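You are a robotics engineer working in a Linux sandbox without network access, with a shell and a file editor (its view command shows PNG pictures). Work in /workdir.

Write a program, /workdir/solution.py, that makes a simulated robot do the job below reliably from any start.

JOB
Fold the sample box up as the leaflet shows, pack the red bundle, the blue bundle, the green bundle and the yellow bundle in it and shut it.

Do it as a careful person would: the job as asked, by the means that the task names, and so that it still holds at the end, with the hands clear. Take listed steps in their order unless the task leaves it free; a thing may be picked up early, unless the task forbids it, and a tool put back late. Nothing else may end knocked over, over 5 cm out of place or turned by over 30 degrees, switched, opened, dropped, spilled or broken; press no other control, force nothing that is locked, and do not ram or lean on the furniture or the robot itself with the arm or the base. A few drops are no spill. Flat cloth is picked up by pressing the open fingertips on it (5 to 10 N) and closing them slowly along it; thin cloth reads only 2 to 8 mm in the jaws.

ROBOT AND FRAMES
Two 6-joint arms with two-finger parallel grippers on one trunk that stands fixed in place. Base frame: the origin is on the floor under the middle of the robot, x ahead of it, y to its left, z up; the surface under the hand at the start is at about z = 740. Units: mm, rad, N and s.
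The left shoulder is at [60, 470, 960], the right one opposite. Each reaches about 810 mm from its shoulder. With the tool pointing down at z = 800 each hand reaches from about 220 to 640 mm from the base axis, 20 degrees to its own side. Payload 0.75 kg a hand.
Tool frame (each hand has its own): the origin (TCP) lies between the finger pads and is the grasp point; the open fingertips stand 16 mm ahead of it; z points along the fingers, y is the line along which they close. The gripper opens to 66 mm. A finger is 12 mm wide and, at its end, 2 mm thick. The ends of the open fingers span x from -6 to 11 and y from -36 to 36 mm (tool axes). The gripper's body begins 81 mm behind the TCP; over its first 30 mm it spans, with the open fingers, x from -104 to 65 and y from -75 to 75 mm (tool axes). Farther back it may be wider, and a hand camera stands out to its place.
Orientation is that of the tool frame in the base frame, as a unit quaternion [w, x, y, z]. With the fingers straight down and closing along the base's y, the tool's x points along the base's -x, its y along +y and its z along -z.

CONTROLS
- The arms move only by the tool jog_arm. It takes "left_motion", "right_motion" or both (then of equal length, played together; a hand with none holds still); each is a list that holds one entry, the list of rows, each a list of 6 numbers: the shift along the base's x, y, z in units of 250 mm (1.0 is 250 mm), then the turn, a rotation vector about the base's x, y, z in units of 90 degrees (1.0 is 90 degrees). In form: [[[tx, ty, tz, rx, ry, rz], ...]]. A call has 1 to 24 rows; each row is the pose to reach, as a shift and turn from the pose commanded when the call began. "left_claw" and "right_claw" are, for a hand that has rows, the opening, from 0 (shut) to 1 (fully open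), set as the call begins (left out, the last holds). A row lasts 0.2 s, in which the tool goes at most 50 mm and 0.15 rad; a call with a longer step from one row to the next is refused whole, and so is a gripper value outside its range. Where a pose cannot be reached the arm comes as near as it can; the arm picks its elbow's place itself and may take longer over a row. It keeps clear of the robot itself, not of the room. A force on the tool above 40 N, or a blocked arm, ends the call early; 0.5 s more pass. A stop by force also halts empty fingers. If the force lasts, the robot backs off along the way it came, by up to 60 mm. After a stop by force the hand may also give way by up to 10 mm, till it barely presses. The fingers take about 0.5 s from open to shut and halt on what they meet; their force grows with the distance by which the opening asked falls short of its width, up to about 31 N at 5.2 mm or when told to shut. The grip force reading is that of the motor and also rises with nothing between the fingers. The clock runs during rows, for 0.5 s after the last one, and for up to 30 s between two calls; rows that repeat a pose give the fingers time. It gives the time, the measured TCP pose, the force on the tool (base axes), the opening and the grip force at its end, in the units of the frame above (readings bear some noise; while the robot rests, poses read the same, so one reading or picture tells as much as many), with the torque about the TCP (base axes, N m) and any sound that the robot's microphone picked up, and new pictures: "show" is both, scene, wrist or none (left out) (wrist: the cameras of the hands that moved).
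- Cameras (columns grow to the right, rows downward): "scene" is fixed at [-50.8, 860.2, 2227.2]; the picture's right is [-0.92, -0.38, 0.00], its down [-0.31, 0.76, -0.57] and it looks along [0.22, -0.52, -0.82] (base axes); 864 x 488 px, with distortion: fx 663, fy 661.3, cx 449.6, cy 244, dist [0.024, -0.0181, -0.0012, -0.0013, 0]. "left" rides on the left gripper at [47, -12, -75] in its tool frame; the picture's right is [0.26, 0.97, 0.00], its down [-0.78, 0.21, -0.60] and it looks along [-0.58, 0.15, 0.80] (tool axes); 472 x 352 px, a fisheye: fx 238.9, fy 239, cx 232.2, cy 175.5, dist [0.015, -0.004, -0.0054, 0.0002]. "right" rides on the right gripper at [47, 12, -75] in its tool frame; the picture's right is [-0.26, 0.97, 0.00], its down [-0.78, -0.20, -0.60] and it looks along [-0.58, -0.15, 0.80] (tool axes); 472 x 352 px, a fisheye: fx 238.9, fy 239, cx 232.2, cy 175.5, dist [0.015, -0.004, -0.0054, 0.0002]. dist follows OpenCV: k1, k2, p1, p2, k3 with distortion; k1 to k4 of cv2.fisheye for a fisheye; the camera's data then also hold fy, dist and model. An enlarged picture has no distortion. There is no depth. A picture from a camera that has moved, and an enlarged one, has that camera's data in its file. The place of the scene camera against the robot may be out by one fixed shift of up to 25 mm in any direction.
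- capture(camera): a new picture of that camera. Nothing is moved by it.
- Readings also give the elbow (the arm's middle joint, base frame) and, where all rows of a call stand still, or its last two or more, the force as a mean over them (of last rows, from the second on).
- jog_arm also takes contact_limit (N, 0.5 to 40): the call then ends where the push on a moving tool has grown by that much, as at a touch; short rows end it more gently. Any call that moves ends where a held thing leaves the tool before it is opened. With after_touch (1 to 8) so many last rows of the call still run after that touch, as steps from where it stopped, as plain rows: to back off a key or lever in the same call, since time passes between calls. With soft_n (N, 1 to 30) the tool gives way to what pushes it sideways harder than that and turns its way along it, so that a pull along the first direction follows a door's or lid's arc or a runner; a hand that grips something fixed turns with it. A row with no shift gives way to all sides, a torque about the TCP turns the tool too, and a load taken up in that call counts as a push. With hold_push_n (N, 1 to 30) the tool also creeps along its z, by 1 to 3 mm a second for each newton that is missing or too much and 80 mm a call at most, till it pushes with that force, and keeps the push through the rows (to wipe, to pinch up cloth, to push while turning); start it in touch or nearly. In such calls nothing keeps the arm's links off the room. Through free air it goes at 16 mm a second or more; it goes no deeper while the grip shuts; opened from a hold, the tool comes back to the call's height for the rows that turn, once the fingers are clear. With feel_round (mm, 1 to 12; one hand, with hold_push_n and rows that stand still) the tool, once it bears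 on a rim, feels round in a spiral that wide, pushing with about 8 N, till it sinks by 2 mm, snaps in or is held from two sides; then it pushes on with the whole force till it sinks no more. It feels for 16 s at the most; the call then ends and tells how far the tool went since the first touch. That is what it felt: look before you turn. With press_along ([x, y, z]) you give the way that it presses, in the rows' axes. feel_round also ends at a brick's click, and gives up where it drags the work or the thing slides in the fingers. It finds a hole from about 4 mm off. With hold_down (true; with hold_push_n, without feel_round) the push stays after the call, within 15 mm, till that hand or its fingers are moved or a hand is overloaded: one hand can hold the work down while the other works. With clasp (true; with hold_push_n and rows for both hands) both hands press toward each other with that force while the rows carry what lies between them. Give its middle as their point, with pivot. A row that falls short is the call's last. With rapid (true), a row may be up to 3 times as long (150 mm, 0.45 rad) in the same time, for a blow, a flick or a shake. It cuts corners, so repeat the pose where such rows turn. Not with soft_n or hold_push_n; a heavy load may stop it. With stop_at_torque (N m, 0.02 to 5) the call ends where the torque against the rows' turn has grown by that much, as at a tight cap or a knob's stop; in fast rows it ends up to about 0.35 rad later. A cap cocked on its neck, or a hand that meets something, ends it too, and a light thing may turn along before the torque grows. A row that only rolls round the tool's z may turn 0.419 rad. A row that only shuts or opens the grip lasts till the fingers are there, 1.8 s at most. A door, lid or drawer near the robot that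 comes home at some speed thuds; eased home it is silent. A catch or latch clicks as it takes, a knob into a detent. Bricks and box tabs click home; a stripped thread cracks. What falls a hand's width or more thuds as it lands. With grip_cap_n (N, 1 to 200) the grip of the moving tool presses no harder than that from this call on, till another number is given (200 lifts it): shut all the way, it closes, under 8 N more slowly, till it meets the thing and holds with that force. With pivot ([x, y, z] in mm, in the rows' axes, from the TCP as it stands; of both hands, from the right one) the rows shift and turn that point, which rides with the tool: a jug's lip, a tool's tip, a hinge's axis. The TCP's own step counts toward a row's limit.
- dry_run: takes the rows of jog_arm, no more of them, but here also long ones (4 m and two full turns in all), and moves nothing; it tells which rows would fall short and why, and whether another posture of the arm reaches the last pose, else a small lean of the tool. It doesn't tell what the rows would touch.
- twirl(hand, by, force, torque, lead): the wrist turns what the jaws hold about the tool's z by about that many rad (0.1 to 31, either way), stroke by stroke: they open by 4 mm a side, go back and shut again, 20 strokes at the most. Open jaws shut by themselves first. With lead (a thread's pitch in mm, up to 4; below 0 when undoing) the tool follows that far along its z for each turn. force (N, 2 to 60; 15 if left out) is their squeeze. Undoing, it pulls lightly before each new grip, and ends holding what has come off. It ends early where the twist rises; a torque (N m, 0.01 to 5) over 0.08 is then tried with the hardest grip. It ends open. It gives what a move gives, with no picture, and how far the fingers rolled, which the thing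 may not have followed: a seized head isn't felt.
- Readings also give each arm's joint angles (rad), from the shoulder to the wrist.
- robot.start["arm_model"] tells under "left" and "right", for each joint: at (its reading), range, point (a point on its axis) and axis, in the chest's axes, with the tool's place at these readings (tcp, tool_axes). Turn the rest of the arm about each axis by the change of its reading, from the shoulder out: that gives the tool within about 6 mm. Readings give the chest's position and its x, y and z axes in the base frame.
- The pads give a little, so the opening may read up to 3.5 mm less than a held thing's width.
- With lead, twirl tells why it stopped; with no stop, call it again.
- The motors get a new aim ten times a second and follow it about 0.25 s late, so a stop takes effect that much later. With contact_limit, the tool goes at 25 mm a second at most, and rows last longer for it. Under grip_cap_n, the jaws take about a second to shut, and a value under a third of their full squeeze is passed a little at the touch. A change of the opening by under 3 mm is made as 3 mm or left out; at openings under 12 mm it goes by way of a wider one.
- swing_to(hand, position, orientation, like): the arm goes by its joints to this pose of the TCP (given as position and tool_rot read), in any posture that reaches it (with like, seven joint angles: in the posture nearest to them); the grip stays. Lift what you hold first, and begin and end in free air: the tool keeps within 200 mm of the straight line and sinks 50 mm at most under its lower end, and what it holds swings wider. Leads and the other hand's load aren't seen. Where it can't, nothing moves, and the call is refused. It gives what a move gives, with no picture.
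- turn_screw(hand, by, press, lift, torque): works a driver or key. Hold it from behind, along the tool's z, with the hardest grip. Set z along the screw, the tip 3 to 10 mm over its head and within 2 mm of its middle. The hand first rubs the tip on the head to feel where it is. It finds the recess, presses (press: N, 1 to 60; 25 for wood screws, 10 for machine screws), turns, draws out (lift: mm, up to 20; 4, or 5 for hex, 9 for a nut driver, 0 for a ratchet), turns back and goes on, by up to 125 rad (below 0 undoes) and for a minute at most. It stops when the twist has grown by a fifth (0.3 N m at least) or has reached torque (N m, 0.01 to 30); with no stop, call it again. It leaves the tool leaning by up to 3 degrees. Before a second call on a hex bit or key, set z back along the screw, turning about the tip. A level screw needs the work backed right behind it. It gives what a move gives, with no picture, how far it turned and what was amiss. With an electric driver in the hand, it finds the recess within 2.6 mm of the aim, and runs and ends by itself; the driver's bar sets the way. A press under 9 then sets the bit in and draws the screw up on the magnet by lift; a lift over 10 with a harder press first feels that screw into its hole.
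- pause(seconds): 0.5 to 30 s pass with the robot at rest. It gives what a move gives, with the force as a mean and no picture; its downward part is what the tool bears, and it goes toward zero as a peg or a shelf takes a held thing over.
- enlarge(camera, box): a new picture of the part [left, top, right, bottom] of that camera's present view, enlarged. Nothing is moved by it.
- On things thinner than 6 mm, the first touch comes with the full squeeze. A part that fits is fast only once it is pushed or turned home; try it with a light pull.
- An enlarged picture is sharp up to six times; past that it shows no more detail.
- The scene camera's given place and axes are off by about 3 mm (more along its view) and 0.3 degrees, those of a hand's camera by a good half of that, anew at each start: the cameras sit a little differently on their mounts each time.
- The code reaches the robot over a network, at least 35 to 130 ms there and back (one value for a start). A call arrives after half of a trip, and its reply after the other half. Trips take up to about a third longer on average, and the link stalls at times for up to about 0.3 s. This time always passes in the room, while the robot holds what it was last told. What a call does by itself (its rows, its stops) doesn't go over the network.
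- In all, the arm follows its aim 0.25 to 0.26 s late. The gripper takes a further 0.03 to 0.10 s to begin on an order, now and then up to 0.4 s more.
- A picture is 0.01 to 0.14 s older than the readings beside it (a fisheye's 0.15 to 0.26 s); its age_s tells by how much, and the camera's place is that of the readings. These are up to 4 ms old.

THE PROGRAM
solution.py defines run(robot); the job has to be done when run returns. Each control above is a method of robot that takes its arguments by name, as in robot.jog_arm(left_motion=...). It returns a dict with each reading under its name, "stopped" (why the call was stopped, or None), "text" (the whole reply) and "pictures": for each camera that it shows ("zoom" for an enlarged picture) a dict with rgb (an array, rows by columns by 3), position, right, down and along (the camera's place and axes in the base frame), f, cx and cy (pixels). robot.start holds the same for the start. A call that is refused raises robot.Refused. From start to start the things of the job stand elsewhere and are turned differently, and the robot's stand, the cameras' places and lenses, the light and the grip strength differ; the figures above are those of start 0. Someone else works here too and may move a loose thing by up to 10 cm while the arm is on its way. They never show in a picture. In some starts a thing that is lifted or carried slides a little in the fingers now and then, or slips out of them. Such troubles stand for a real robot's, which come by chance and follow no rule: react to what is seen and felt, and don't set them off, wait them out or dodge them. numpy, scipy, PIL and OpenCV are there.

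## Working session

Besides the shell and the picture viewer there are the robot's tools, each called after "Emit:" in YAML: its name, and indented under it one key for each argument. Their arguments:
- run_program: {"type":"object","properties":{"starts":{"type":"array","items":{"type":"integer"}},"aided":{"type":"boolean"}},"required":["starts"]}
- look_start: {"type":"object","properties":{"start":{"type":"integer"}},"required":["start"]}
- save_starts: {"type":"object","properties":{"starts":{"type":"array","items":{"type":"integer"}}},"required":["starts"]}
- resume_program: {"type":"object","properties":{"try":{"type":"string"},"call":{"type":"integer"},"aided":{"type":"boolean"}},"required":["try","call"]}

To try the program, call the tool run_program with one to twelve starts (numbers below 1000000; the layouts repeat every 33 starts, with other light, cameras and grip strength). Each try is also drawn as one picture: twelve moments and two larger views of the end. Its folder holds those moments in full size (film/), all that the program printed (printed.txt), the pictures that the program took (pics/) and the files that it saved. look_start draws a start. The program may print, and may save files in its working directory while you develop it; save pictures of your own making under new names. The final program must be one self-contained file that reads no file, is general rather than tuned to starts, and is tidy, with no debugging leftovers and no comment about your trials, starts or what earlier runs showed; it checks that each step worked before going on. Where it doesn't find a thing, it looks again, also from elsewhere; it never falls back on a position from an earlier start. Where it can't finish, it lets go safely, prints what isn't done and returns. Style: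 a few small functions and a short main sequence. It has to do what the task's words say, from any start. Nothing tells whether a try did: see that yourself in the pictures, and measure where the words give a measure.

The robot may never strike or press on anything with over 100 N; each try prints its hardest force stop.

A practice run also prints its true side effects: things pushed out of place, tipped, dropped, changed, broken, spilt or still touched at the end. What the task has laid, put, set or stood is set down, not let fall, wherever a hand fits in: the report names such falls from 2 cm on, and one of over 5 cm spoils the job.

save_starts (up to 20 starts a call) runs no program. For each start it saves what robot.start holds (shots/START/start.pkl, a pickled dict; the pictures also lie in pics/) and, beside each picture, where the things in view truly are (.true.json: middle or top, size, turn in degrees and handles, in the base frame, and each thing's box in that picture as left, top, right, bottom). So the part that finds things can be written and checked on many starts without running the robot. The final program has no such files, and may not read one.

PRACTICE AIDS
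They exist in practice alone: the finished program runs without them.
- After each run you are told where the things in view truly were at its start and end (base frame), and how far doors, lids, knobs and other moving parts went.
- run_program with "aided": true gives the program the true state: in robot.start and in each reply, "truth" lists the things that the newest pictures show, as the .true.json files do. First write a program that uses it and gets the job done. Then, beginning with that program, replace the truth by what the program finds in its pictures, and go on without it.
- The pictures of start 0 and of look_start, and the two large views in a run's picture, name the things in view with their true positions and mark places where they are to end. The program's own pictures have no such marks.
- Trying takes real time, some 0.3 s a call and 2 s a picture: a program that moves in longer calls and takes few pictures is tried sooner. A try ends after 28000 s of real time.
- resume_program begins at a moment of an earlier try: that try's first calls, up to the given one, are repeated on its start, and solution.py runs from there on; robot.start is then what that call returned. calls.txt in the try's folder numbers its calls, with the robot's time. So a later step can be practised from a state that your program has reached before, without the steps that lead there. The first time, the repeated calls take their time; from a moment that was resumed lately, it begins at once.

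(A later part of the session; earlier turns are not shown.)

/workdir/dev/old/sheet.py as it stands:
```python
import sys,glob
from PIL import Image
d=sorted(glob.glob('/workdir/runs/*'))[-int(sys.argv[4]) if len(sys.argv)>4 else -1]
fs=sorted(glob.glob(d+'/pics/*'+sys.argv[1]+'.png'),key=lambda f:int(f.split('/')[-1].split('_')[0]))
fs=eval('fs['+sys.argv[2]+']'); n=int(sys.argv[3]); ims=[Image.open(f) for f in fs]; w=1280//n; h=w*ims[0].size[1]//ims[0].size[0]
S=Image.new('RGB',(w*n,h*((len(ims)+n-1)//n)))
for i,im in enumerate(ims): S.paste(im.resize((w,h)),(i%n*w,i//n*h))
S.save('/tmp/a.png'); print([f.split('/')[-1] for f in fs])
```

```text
truly, at the start (base frame, mm): sample box middle [402.0, 22.0, 741.0], turned 149.0 degrees; bundle middle [410.0, 334.0, 752.0], turned -164.0 degrees; sample box inside top [401.0, 20.0, 743.0], turned 149.0 degrees; bundle middle [600.0, 423.0, 752.0], turned -94.0 degrees; bundle middle [438.0, -405.0, 752.0], turned 52.0 degrees; bundle middle [546.0, -251.0, 752.0], turned 82.0 degrees; sample box right front ear middle [359.0, 185.0, 741.0], turned to -0.0 degrees (shut 90.0, open 0.0); sample box front wall middle [462.0, 121.0, 741.0], turned to -0.0 degrees (shut 90.0, open 0.0); sample box wall top middle [476.0, 145.0, 741.0], turned to -0.0 degrees (shut 90.0, open 0.0); sample box inner wall middle [490.0, 169.0, 741.0], turned to -0.0 degrees (shut 90.0, open 0.0); sample box right side middle [298.0, 84.0, 741.0], turned to 0.0 degrees (shut 90.0, open 0.0); sample box lid middle [284.0, -173.0, 741.0], turned to -0.0 degrees (shut 90.0, open 0.0); sample box left front ear middle [566.0, 60.0, 741.0], turned to -0.0 degrees (shut 90.0, open 0.0); sample box back wall middle [342.0, -78.0, 741.0], turned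 to -0.0 degrees (shut 90.0, open 0.0); sample box left lid wing middle [378.0, -233.0, 741.0], turned to 0.0 degrees (shut 90.0, open 0.0); sample box left back ear middle [445.0, -140.0, 741.0], turned to 0.0 degrees (shut 90.0, open 0.0)
truly, at the end (base frame, mm): sample box wall top middle [395.0, 101.0, 791.0], turned to 88.1 degrees (shut 90.0, open 0.0); sample box lid flap middle [395.0, 93.0, 770.0], turned to 87.0 degrees (shut 90.0, open 0.0); sample box front wall middle [395.0, 104.0, 766.0], turned to 89.4 degrees (shut 90.0, open 0.0); sample box back wall middle [394.0, -80.0, 766.0], turned to 87.5 degrees (shut 90.0, open 0.0); sample box inner wall middle [395.0, 97.0, 767.0], turned to 91.1 degrees (shut 90.0, open 0.0); sample box lid middle [394.0, 5.0, 790.0], turned to 92.7 degrees (shut 90.0, open 0.0); sample box right lid wing middle [304.0, 9.0, 771.0], turned to 94.4 degrees (shut 90.0, open 0.0); sample box right side middle [299.0, 13.0, 766.0], turned to 91.5 degrees (shut 90.0, open 0.0); sample box left side middle [491.0, 12.0, 766.0], turned to 90.0 degrees (shut 90.0, open 0.0); leaflet middle [743.0, 11.0, 873.0], turned -97.0 degrees
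truly, parts that move: sample box right front ear turns from 90 (shut) to 0 (open) degrees: -0 at the start, -72 to 153.9 on the way, 89.6 at the end; sample box front wall turns from 90 (shut) to 0 (open) degrees: -0 at the start, -0.1 to 90.6 on the way, 89.4 at the end; sample box wall top turns from 90 (shut) to 0 (open) degrees: -0 at the start, -0.2 to 97.6 on the way, 88.1 at the end; sample box inner wall turns from 90 (shut) to 0 (open) degrees: -0 at the start, -0 to 109.3 on the way, 91.1 at the end; sample box right side turns from 90 (shut) to 0 (open) degrees: 0 at the start, 0 to 158.8 on the way, 91.5 at the end; sample box lid turns from 90 (shut) to 0 (open) degrees: -0 at the start, -1.1 to 92.7 on the way, 92.7 at the end; sample box left front ear turns from 90 (shut) to 0 (open) degrees: -0 at the start, -73.9 to 146.4 on the way, 89.6 at the end; sample box back wall turns from 90 (shut) to 0 (open) degrees: -0 at the start, -0 to 90.5 on the way, 87.5 at the end
Trouble in trying to start the creases: stopped in row 5 (right hand): the held thing left the tool; the commanded pose is now the measured one
The box is folded, packed and shut.

start 1099: the program ran to its end; ended at 1133 s after 495 calls; force stops 0; side effects: none; picture: runs/101_start1099/film.png
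truly, at the start (base frame, mm): sample box middle [443.0, 116.0, 741.0], turned -179.0 degrees; bundle middle [328.0, 359.0, 752.0], turned 4.0 degrees; sample box inside top [443.0, 115.0, 743.0], turned -179.0 degrees; bundle middle [439.0, 422.0, 752.0], turned 55.0 degrees; bundle middle [312.0, -268.0, 752.0], turned -19.0 degrees; bundle middle [539.0, -316.0, 752.0], turned 130.0 degrees; sample box inner wall middle [439.0, 288.0, 741.0], turned to 0.0 degrees (shut 90.0, open 0.0); sample box wall top middle [440.0, 260.0, 741.0], turned to -0.0 degrees (shut 90.0, open 0.0); sample box front wall middle [441.0, 233.0, 741.0], turned to -0.0 degrees (shut 90.0, open 0.0); sample box right back ear middle [325.0, -2.0, 741.0], turned to 0.0 degrees (shut 90.0, open 0.0); sample box right lid wing middle [338.0, -117.0, 741.0], turned to 0.0 degrees (shut 90.0, open 0.0); sample box right front ear middle [319.0, 231.0, 741.0], turned to -0.0 degrees (shut 90.0, open 0.0); sample box left front ear middle [561.0, 237.0, 741.0], turned to -0.0 degrees (shut 90.0, open 0.0); sample box lid middle [449.0, -111.0, 741.0], turned to 0.0 degrees (shut 90.0, open 0.0); sample box back wall middle [446.0, 0.0, 741.0], turned to -0.0 degrees (shut 90.0, open 0.0); sample box right side middle [322.0, 113.0, 741.0], turned to 0.0 degrees (shut 90.0, open 0.0)
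truly, at the end (base frame, mm): sample box wall top middle [395.0, 103.0, 791.0], turned to 88.2 degrees (shut 90.0, open 0.0); sample box lid flap middle [395.0, 95.0, 770.0], turned to 87.0 degrees (shut 90.0, open 0.0); sample box front wall middle [395.0, 106.0, 766.0], turned to 89.4 degrees (shut 90.0, open 0.0); sample box inner wall middle [395.0, 99.0, 767.0], turned to 90.9 degrees (shut 90.0, open 0.0); sample box back wall middle [395.0, -78.0, 766.0], turned to 87.5 degrees (shut 90.0, open 0.0); sample box lid middle [395.0, 8.0, 790.0], turned to 92.6 degrees (shut 90.0, open 0.0); sample box right lid wing middle [305.0, 11.0, 771.0], turned to 95.2 degrees (shut 90.0, open 0.0); sample box right side middle [299.0, 14.0, 766.0], turned to 90.0 degrees (shut 90.0, open 0.0); sample box left side middle [492.0, 15.0, 766.0], turned to 90.1 degrees (shut 90.0, open 0.0); leaflet middle [757.0, -3.0, 873.0], turned -87.0 degrees
truly, parts that move: sample box inner wall turns from 90 (shut) to 0 (open) degrees: 0 at the start, 0 to 109 on the way, 90.9 at the end; sample box wall top turns from 90 (shut) to 0 (open) degrees: -0 at the start, -0.1 to 97.5 on the way, 88.2 at the end; sample box front wall turns from 90 (shut) to 0 (open) degrees: -0 at the start, -0.1 to 90.6 on the way, 89.4 at the end; sample box right back ear turns from 90 (shut) to 0 (open) degrees: 0 at the start, -60.7 to 162.5 on the way, 89.9 at the end; sample box right lid wing turns from 90 (shut) to 0 (open) degrees: 0 at the start, 0 to 164.3 on the way, 95.2 at the end; sample box right front ear turns from 90 (shut) to 0 (open) degrees: -0 at the start, -60.7 to 151.1 on the way, 89.6 at the end; sample box left front ear turns from 90 (shut) to 0 (open) degrees: -0 at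 the start, -72 to 148.7 on the way, 89.6 at the end; sample box lid turns from 90 (shut) to 0 (open) degrees: 0 at the start, -1.3 to 92.6 on the way, 92.6 at the end
The box is folded, packed and shut.

start 1183: the program ran to its end; ended at 1105 s after 485 calls; force stops 1, the hardest at 40 N; side effects: none; picture: runs/101_start1183/film.png
truly, at the start (base frame, mm): sample box middle [409.0, -71.0, 741.0], turned 31.0 degrees; bundle middle [633.0, 291.0, 752.0], turned 128.0 degrees; sample box inside top [408.0, -69.0, 743.0], turned 31.0 degrees; bundle middle [427.0, 497.0, 752.0], turned 52.0 degrees; bundle middle [392.0, -345.0, 752.0], turned -71.0 degrees; bundle middle [620.0, -361.0, 752.0], turned -169.0 degrees; sample box left front ear middle [365.0, -234.0, 741.0], turned to -0.0 degrees (shut 90.0, open 0.0); sample box left side middle [305.0, -133.0, 741.0], turned to 0.0 degrees (shut 90.0, open 0.0); sample box front wall middle [468.0, -171.0, 741.0], turned to -0.0 degrees (shut 90.0, open 0.0); sample box wall top middle [483.0, -195.0, 741.0], turned to -0.0 degrees (shut 90.0, open 0.0); sample box inner wall middle [497.0, -218.0, 741.0], turned to -0.0 degrees (shut 90.0, open 0.0); sample box left back ear middle [246.0, -33.0, 741.0], turned to 0.0 degrees (shut 90.0, open 0.0); sample box lid middle [293.0, 125.0, 741.0], turned to -0.0 degrees (shut 90.0, open 0.0); sample box right front ear middle [573.0, -110.0, 741.0], turned to -0.0 degrees (shut 90.0, open 0.0); sample box back wall middle [350.0, 29.0, 741.0], turned to -0.0 degrees (shut 90.0, open 0.0); sample box left lid wing middle [196.0, 71.0, 741.0], turned to 0.0 degrees (shut 90.0, open 0.0)
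truly, at the end (base frame, mm): sample box wall top middle [388.0, -104.0, 791.0], turned to 88.9 degrees (shut 90.0, open 0.0); sample box back wall middle [387.0, 77.0, 766.0], turned to 87.5 degrees (shut 90.0, open 0.0); sample box lid flap middle [388.0, -96.0, 770.0], turned to 87.0 degrees (shut 90.0, open 0.0); sample box front wall middle [388.0, -107.0, 766.0], turned to 89.4 degrees (shut 90.0, open 0.0); sample box inner wall middle [388.0, -100.0, 767.0], turned to 90.3 degrees (shut 90.0, open 0.0); sample box lid middle [388.0, -8.0, 790.0], turned to 92.6 degrees (shut 90.0, open 0.0); sample box left lid wing middle [297.0, -12.0, 771.0], turned to 94.5 degrees (shut 90.0, open 0.0); sample box left side middle [291.0, -16.0, 766.0], turned to 90.0 degrees (shut 90.0, open 0.0); sample box right side middle [484.0, -15.0, 766.0], turned to 90.0 degrees (shut 90.0, open 0.0); leaflet middle [782.0, 13.0, 873.0], turned -92.0 degrees
truly, parts that move: sample box left front ear turns from 90 (shut) to 0 (open) degrees: -0 at the start, -54.2 to 152.3 on the way, 89.6 at the end; sample box left side turns from 90 (shut) to 0 (open) degrees: 0 at the start, 0 to 153.5 on the way, 90 at the end; sample box front wall turns from 90 (shut) to 0 (open) degrees: -0 at the start, -0.1 to 90.5 on the way, 89.4 at the end; sample box wall top turns from 90 (shut) to 0 (open) degrees: -0 at the start, -0.1 to 97.3 on the way, 88.9 at the end; sample box inner wall turns from 90 (shut) to 0 (open) degrees: -0 at the start, -0 to 109.8 on the way, 90.3 at the end; sample box left back ear turns from 90 (shut) to 0 (open) degrees: 0 at the start, -54.2 to 164.9 on the way, 89.7 at the end; sample box lid turns from 90 (shut) to 0 (open) degrees: -0 at the start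, -1.1 to 92.6 on the way, 92.6 at the end; sample box right front ear turns from 90 (shut) to 0 (open) degrees: -0 at the start, -75.9 to 148.5 on the way, 89.6 at the end
Trouble in trying to start the creases: stopped in row 3 (left hand): the force on the tool passed its limit at 40 N (the readings are from after the stop); the commanded pose is now the measured one
Trouble in trying to pack the red bundle: stopped in row 6 (left hand): the force on the tool changed by as much as was asked; the commanded pose now lies on the row's line, as far along as the tool got
The box is folded, packed and shut.
```

```bash
cd /workdir; cat dev/sheet.py; python3 dev/sheet.py 101; ls -la /tmp/sheet*.png
```

```text
import sys,glob,os,re
from PIL import Image, ImageDraw
runs=sorted(glob.glob(f'runs/{sys.argv[1]}_*'))
for part,chunk in enumerate([runs[i:i+4] for i in range(0,len(runs),4)]):
    sheet=Image.new('RGB',(472*4,352*len(chunk)))
    for r,d in enumerate(chunk):
        nums=sorted({int(os.path.basename(p)[:3]) for p in glob.glob(d+'/pics/*_left.png')} & {int(os.path.basename(p)[:3]) for p in glob.glob(d+'/pics/*_right.png')})
        picks=[(nums[-3],'left'),(nums[-3],'right'),(nums[-1],'left'),(nums[-2],'right')]
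        for c,(n,s) in enumerate(picks):
            im=Image.open(f'{d}/pics/{n:03d}_{s}.png').convert('RGB')
            ImageDraw.Draw(im).text((5,5),f'{d[5:]} {n} {s}',fill='yellow')
            sheet.paste(im,(472*c,352*r))
    sheet.save(f'/tmp/sheet{part}.png')
-rw-r--r-- 1 agent agent 3635068 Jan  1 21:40 /tmp/sheet0.png
-rw-r--r-- 1 agent agent 3657491 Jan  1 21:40 /tmp/sheet1.png
-rw-r--r-- 1 agent agent 3863273 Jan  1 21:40 /tmp/sheet2.png
```

View /tmp/sheet0.png

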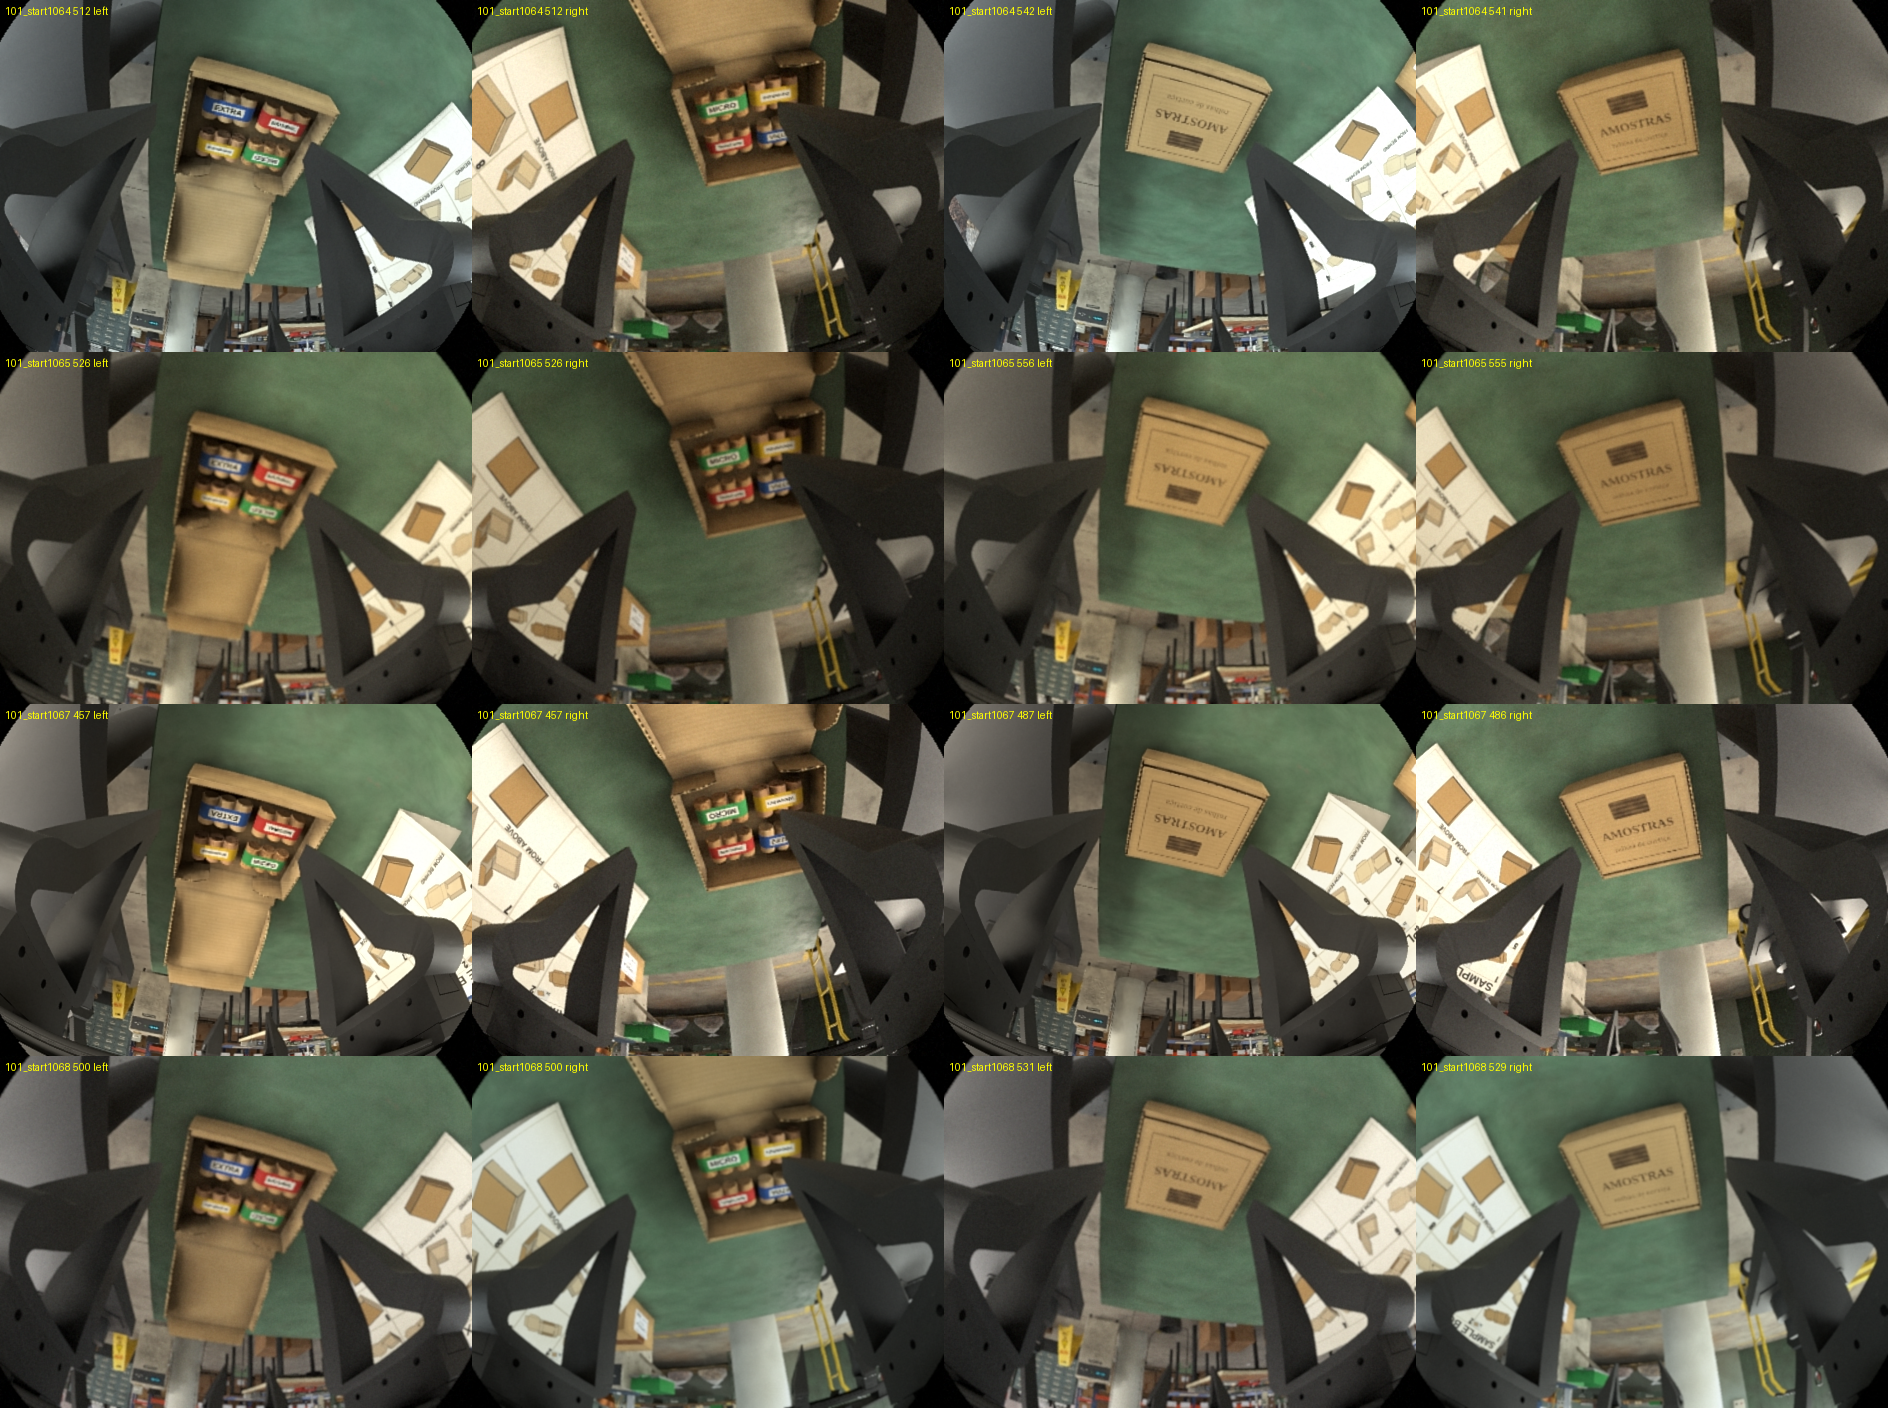

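View /tmp/sheet1.png

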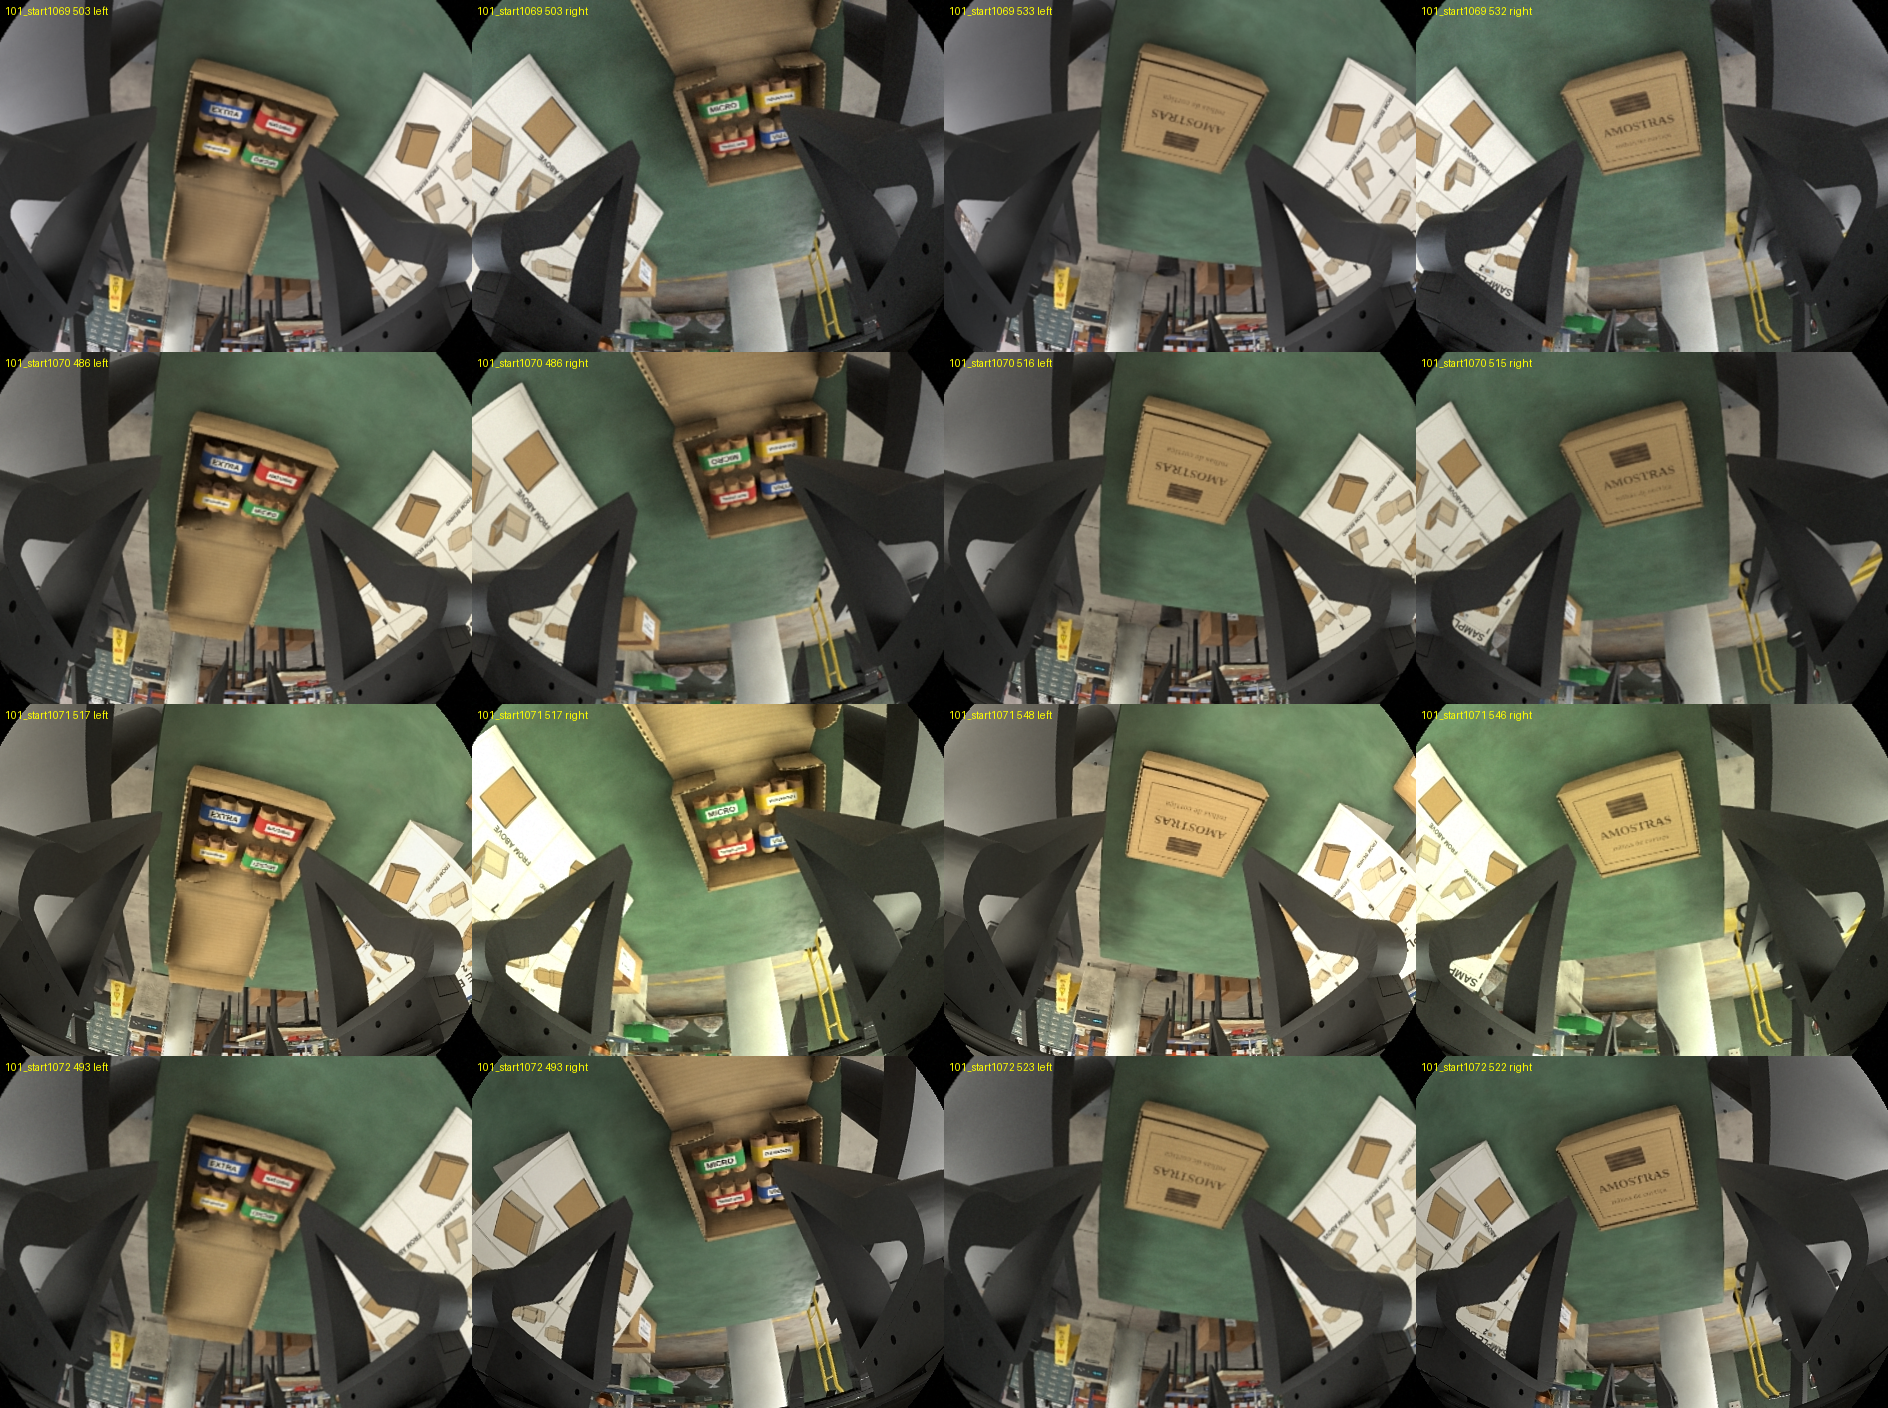

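View /tmp/sheet2.png

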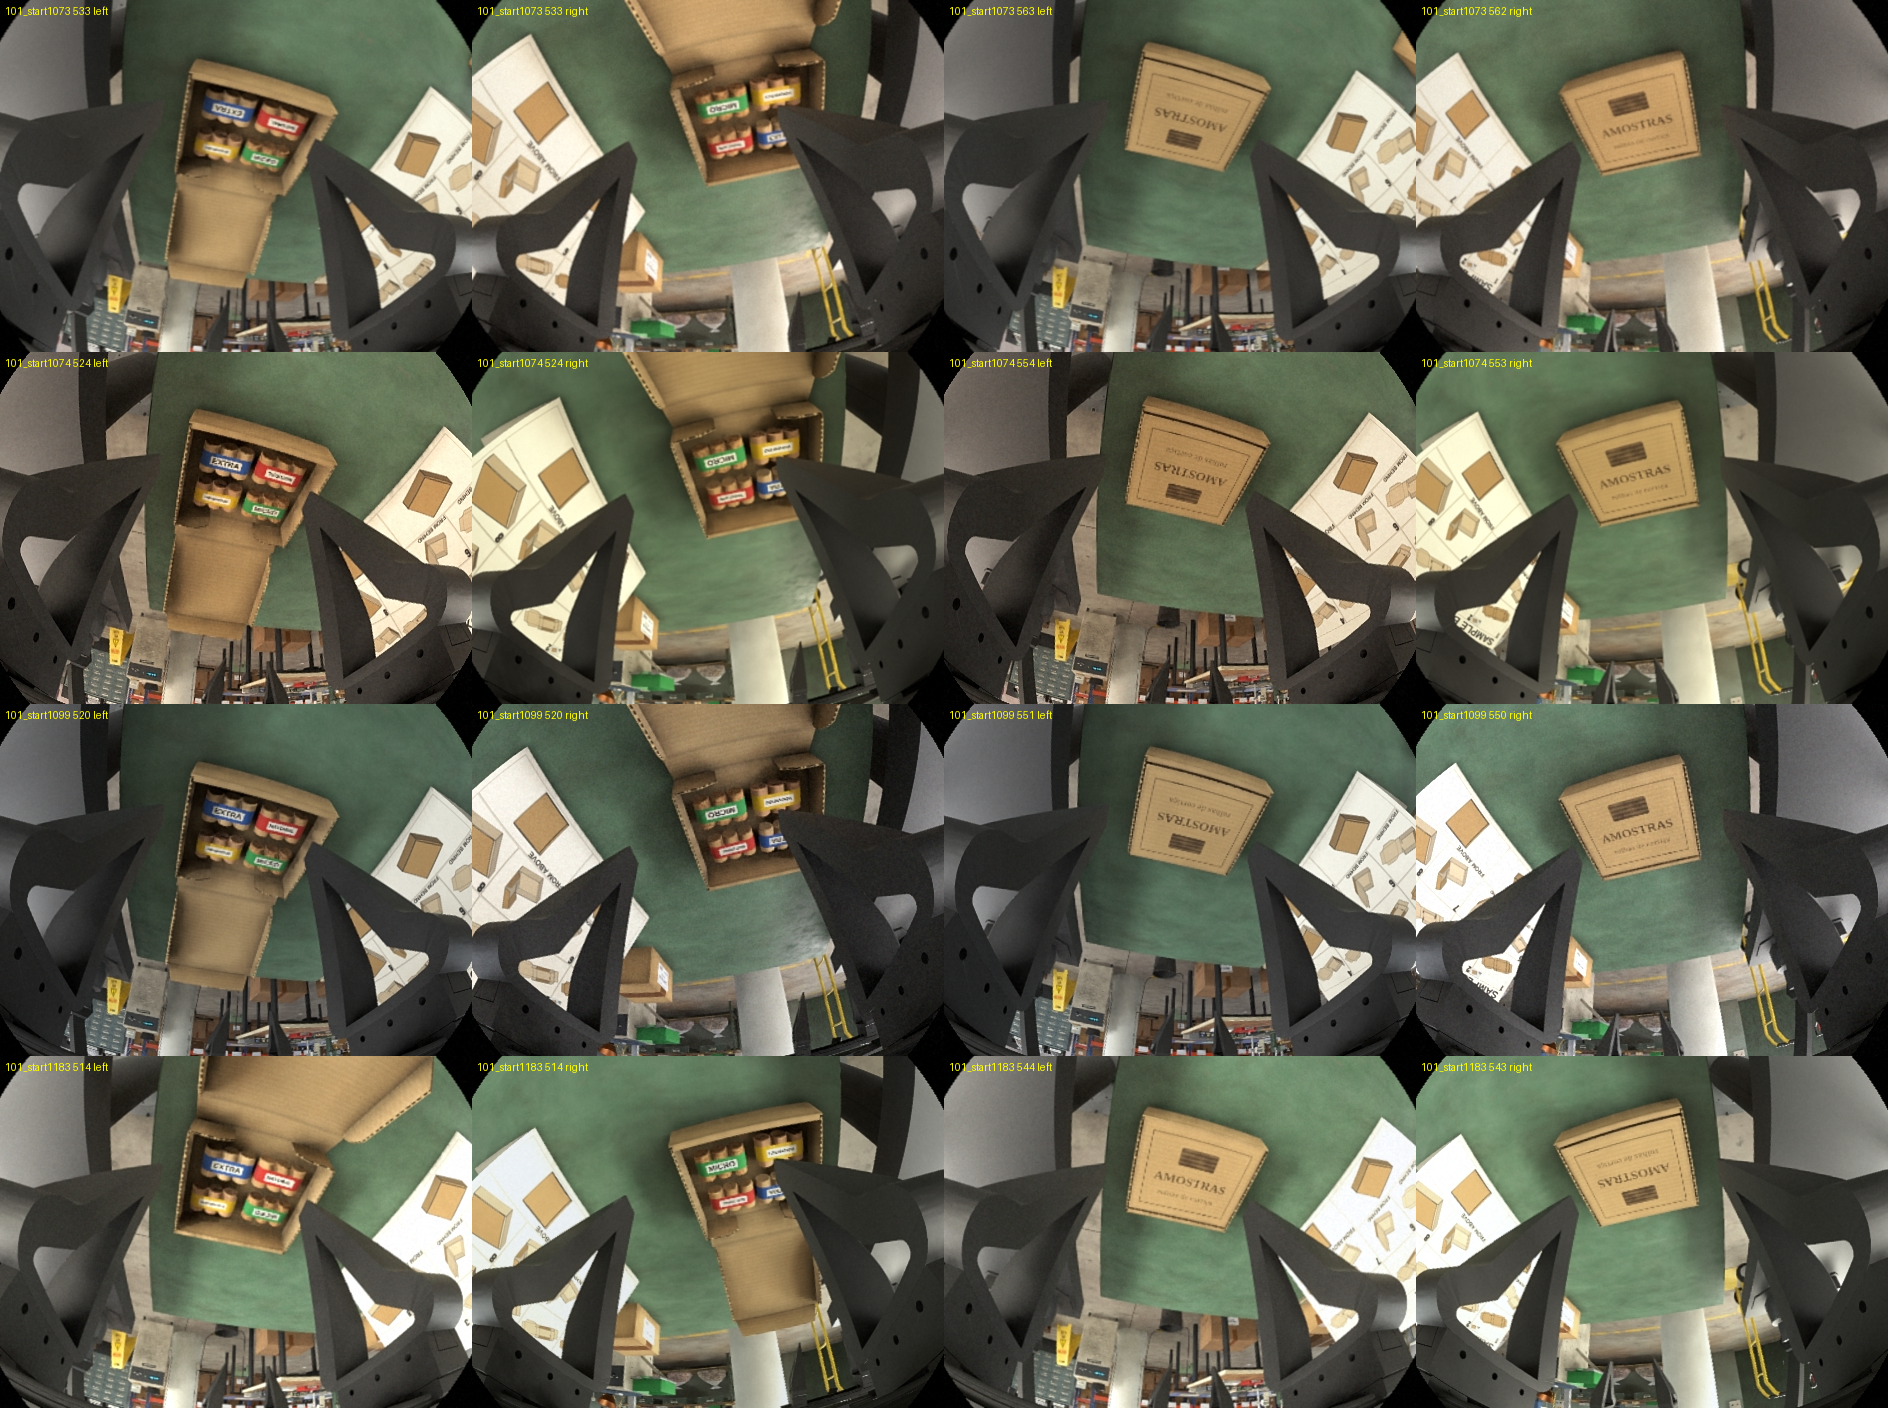

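```bash
cd /workdir; cat src/5_pack.py | sed -n 60,189p; ls runs/101_start1183 runs/101_start1183/pics | head -5; ls runs/101_start1183/pics | grep png | tail -44 | tr '\n' ' '
```

```text
    """Look over both ends of the mat, from more places while one of these bundles is missing."""
    views = []
    for x, y, height in LOOKOUTS:
        paths = {arm: route(job, arm, vec(x, arm.sign * y), height) for arm in job.arms}
        views += job.views(paths, jaws=dict.fromkeys(paths, OPEN))
        if len(views) > 4 and set(colours) <= set(note(job, views)):
            return
    raise Failed('a bundle was not found')


def hover(job, colour, heights=(100,)):
    """Bring the nearer hand over a bundle and down through these heights; at each, its camera must
    confirm the bundle's place. Gives the arm, and whether the bundle is too far out to grip."""
    level = 0
    for _ in range(9):
        xy, axis, _ = job.bundles[colour]
        if level:
            paths = {arm: [reaching(arm, xy, heights[level], twist_across(arm, xy, axis, arm.twist()))]}
        else:
            arm, idle = sorted(job.arms, key=lambda which: norm(xy - which.shoulder))
            far = norm(xy - arm.shoulder) > EASY_REACH
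            over, twist = (xy - 70 * unit(xy - arm.shoulder), 0) if far else (xy, twist_for(arm, xy, axis))
            paths = {arm: route(job, arm, over, heights[0], twist),
                     idle: route(job, idle, vec(300, idle.sign * 400), 200)}
        seen = note(job, job.views(paths, jaws=dict.fromkeys(paths, OPEN))[:1]).get(colour)
        if seen and norm(seen.xy - xy) < 15 and (far or abs(np.sin(np.radians(seen.axis - axis))) < 0.25):
            level += 1
            if far or level == len(heights):
                return arm, far
        elif seen or level:
            level = 0
        else:
            survey(job, [colour])
    raise Failed(f'the {colour} bundle was not found')


def free_spot(job, arm, colour):
    """The nearest place on the mat, in easy reach, that is clear of the other bundles and the box."""
    distance = norm(GRID - arm.shoulder, axis=2)
    free = ~widened(~job.mat, 40) & ~job.reserved & (distance > 220) & (distance < 545) & (GRID[..., 0] > 270)
    for other in job.bundles.keys() - {colour}:
        free &= norm(GRID - job.bundles[other].xy, axis=2) > 110
    if not free.any():
        raise Failed(f'there is no room for the {colour} bundle')
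    return GRID[free][norm(GRID[free] - job.bundles[colour].xy, axis=1).argmin()]


def draw_near(job, arm, colour):
    """Slide a bundle under the fingertips to a free place in easy reach."""
    xy, goal = job.bundles[colour].xy, free_spot(job, arm, colour)
    push, touch = vec(*2.5 * (goal - xy) / max(norm(goal - xy), 1), -5), reaching(arm, xy, 24)
    sliding = [(*reaching(arm, point, 24), push) for point in np.linspace(xy, goal, 5)]
    job.move({arm: [reaching(arm, xy, 45)]}, jaws={arm: 20}, step=20)
    job.move({arm: [touch, (*touch, -5 * UP), *sliding]}, step=10)
    job.rise([arm])
    job.bundles[colour] = job.bundles[colour]._replace(xy=goal)


def take(job, colour):
    """Grip a bundle across its band and lift it; one that lies too far out is first drawn nearer."""
    for _ in range(4):
        arm, far = hover(job, colour, (100, 38))
        if not far:
            break
        draw_near(job, arm, colour)
    else:
        raise Failed(f'the {colour} bundle is out of reach')
    xy, axis, _ = job.bundles[colour]
    point, axes = reaching(arm, xy, GRIP_HEIGHT, twist_across(arm, xy, axis, arm.twist()))
    job.move({arm: [(point + 30 * UP, axes)]})
    job.move({arm: [(point, axes)]}, step=5, contact_limit=14)
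    job.move({arm: [(point, axes)]}, jaws={arm: 0}, grip_cap_n=18, hold=6)
    if not 38 < arm.width < 52:
        raise Failed(f'the {colour} bundle was missed')
    job.rise([arm], 50)
    return arm


def set_down(job, arm, colour, xy, axis, floor):
    """Carry the held bundle to a place, allow for how it sits in the jaws, and set it down."""
    twist = twist_for(arm, xy, axis)
    view, = job.views({arm: route(job, arm, xy, 50, twist)})
    if arm.width < 15:
        raise Failed(f'the {colour} bundle slipped out')
    tip, axes = arm.pose(arm.q)
    seen, lengthwise = bundles_in(view, tip[2] - TABLE + 17).get(colour), axes[:2, 0]
    shift = np.clip((seen.xy - tip[:2]) @ lengthwise, -25, 25) if seen else 0
    top = max(tip[2] - TABLE, 50)
    path = [reaching(arm, xy - shift * lengthwise, z, twist) for z in (top, floor + 25, floor + GRIP_HEIGHT)]
    job.move({arm: path}, step=12, hold=1)
    job.move({arm: path[-1:]}, jaws={arm: arm.width + 11}, hold=2)
    job.rise([arm], top)
    job.bundles[colour] = Bundle(xy, axis, 0)


def move_bundle(job, colour, choose_place, axis=0, floor=0):
    """Take a bundle to the place chosen for the arm that holds it. Where that fails, lower it on the spot."""
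    arm = take(job, colour)
    try:
        set_down(job, arm, colour, choose_place(arm), axis, floor)
    except Failed:
        if arm.width > 30 and arm.squeeze > 5:
            point, axes = arm.pose(arm.q)
            job.move({arm: [(vec(*point[:2], TABLE + GRIP_HEIGHT), axes)]}, step=5, contact_limit=14)
        raise


def packed(job):
    """The places, in the box's frame, of the bundles that the last look showed inside it."""
    seen = note(job, job.views_of_box)
    places = {colour: job.box.local(vec(*bundle.xy, TABLE))[:2] for colour, bundle in seen.items()}
    return {colour: xy for colour, xy in places.items() if np.abs(xy).max() < 80}


def park(job, colour):
    move_bundle(job, colour, lambda arm: free_spot(job, arm, colour))
    hover(job, colour)


def put_in_box(job, colour):
    """Lay a bundle in the free place of the box that is handiest for the arm."""
    taken = packed(job).values()
    free = [job.box.world(vec(*place, 0))[:2] for place in PLACES_IN_BOX
            if all(norm(xy - place) > 35 for xy in taken)]
    if not free:
        raise Failed('there is no room left in the box')
    move_bundle(job, colour, lambda arm: max(free, key=lambda xy: arm.sign * xy[1] + 0.2 * xy[0]),
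                axis=np.degrees(job.box.place[2]), floor=2 * HALF_CARD)


runs/101_start1183:
calls.txt
film
film.png
pics
438_right.png 439_left.png 448_left.png 448_right.png 449_left.png 449_right.png 454_left.png 454_right.png 455_left.png 462_left.png 467_left.png 467_right.png 468_left.png 468_right.png 470_left.png 470_right.png 471_left.png 478_left.png 483_left.png 483_right.png 484_left.png 484_right.png 485_left.png 485_right.png 486_left.png 486_right.png 487_right.png 493_right.png 498_left.png 498_right.png 500_left.png 500_right.png 502_left.png 502_right.png 503_right.png 508_right.png 513_left.png 513_right.png 514_left.png 514_right.png 543_left.png 543_right.png 544_left.png 544_right.png 
```

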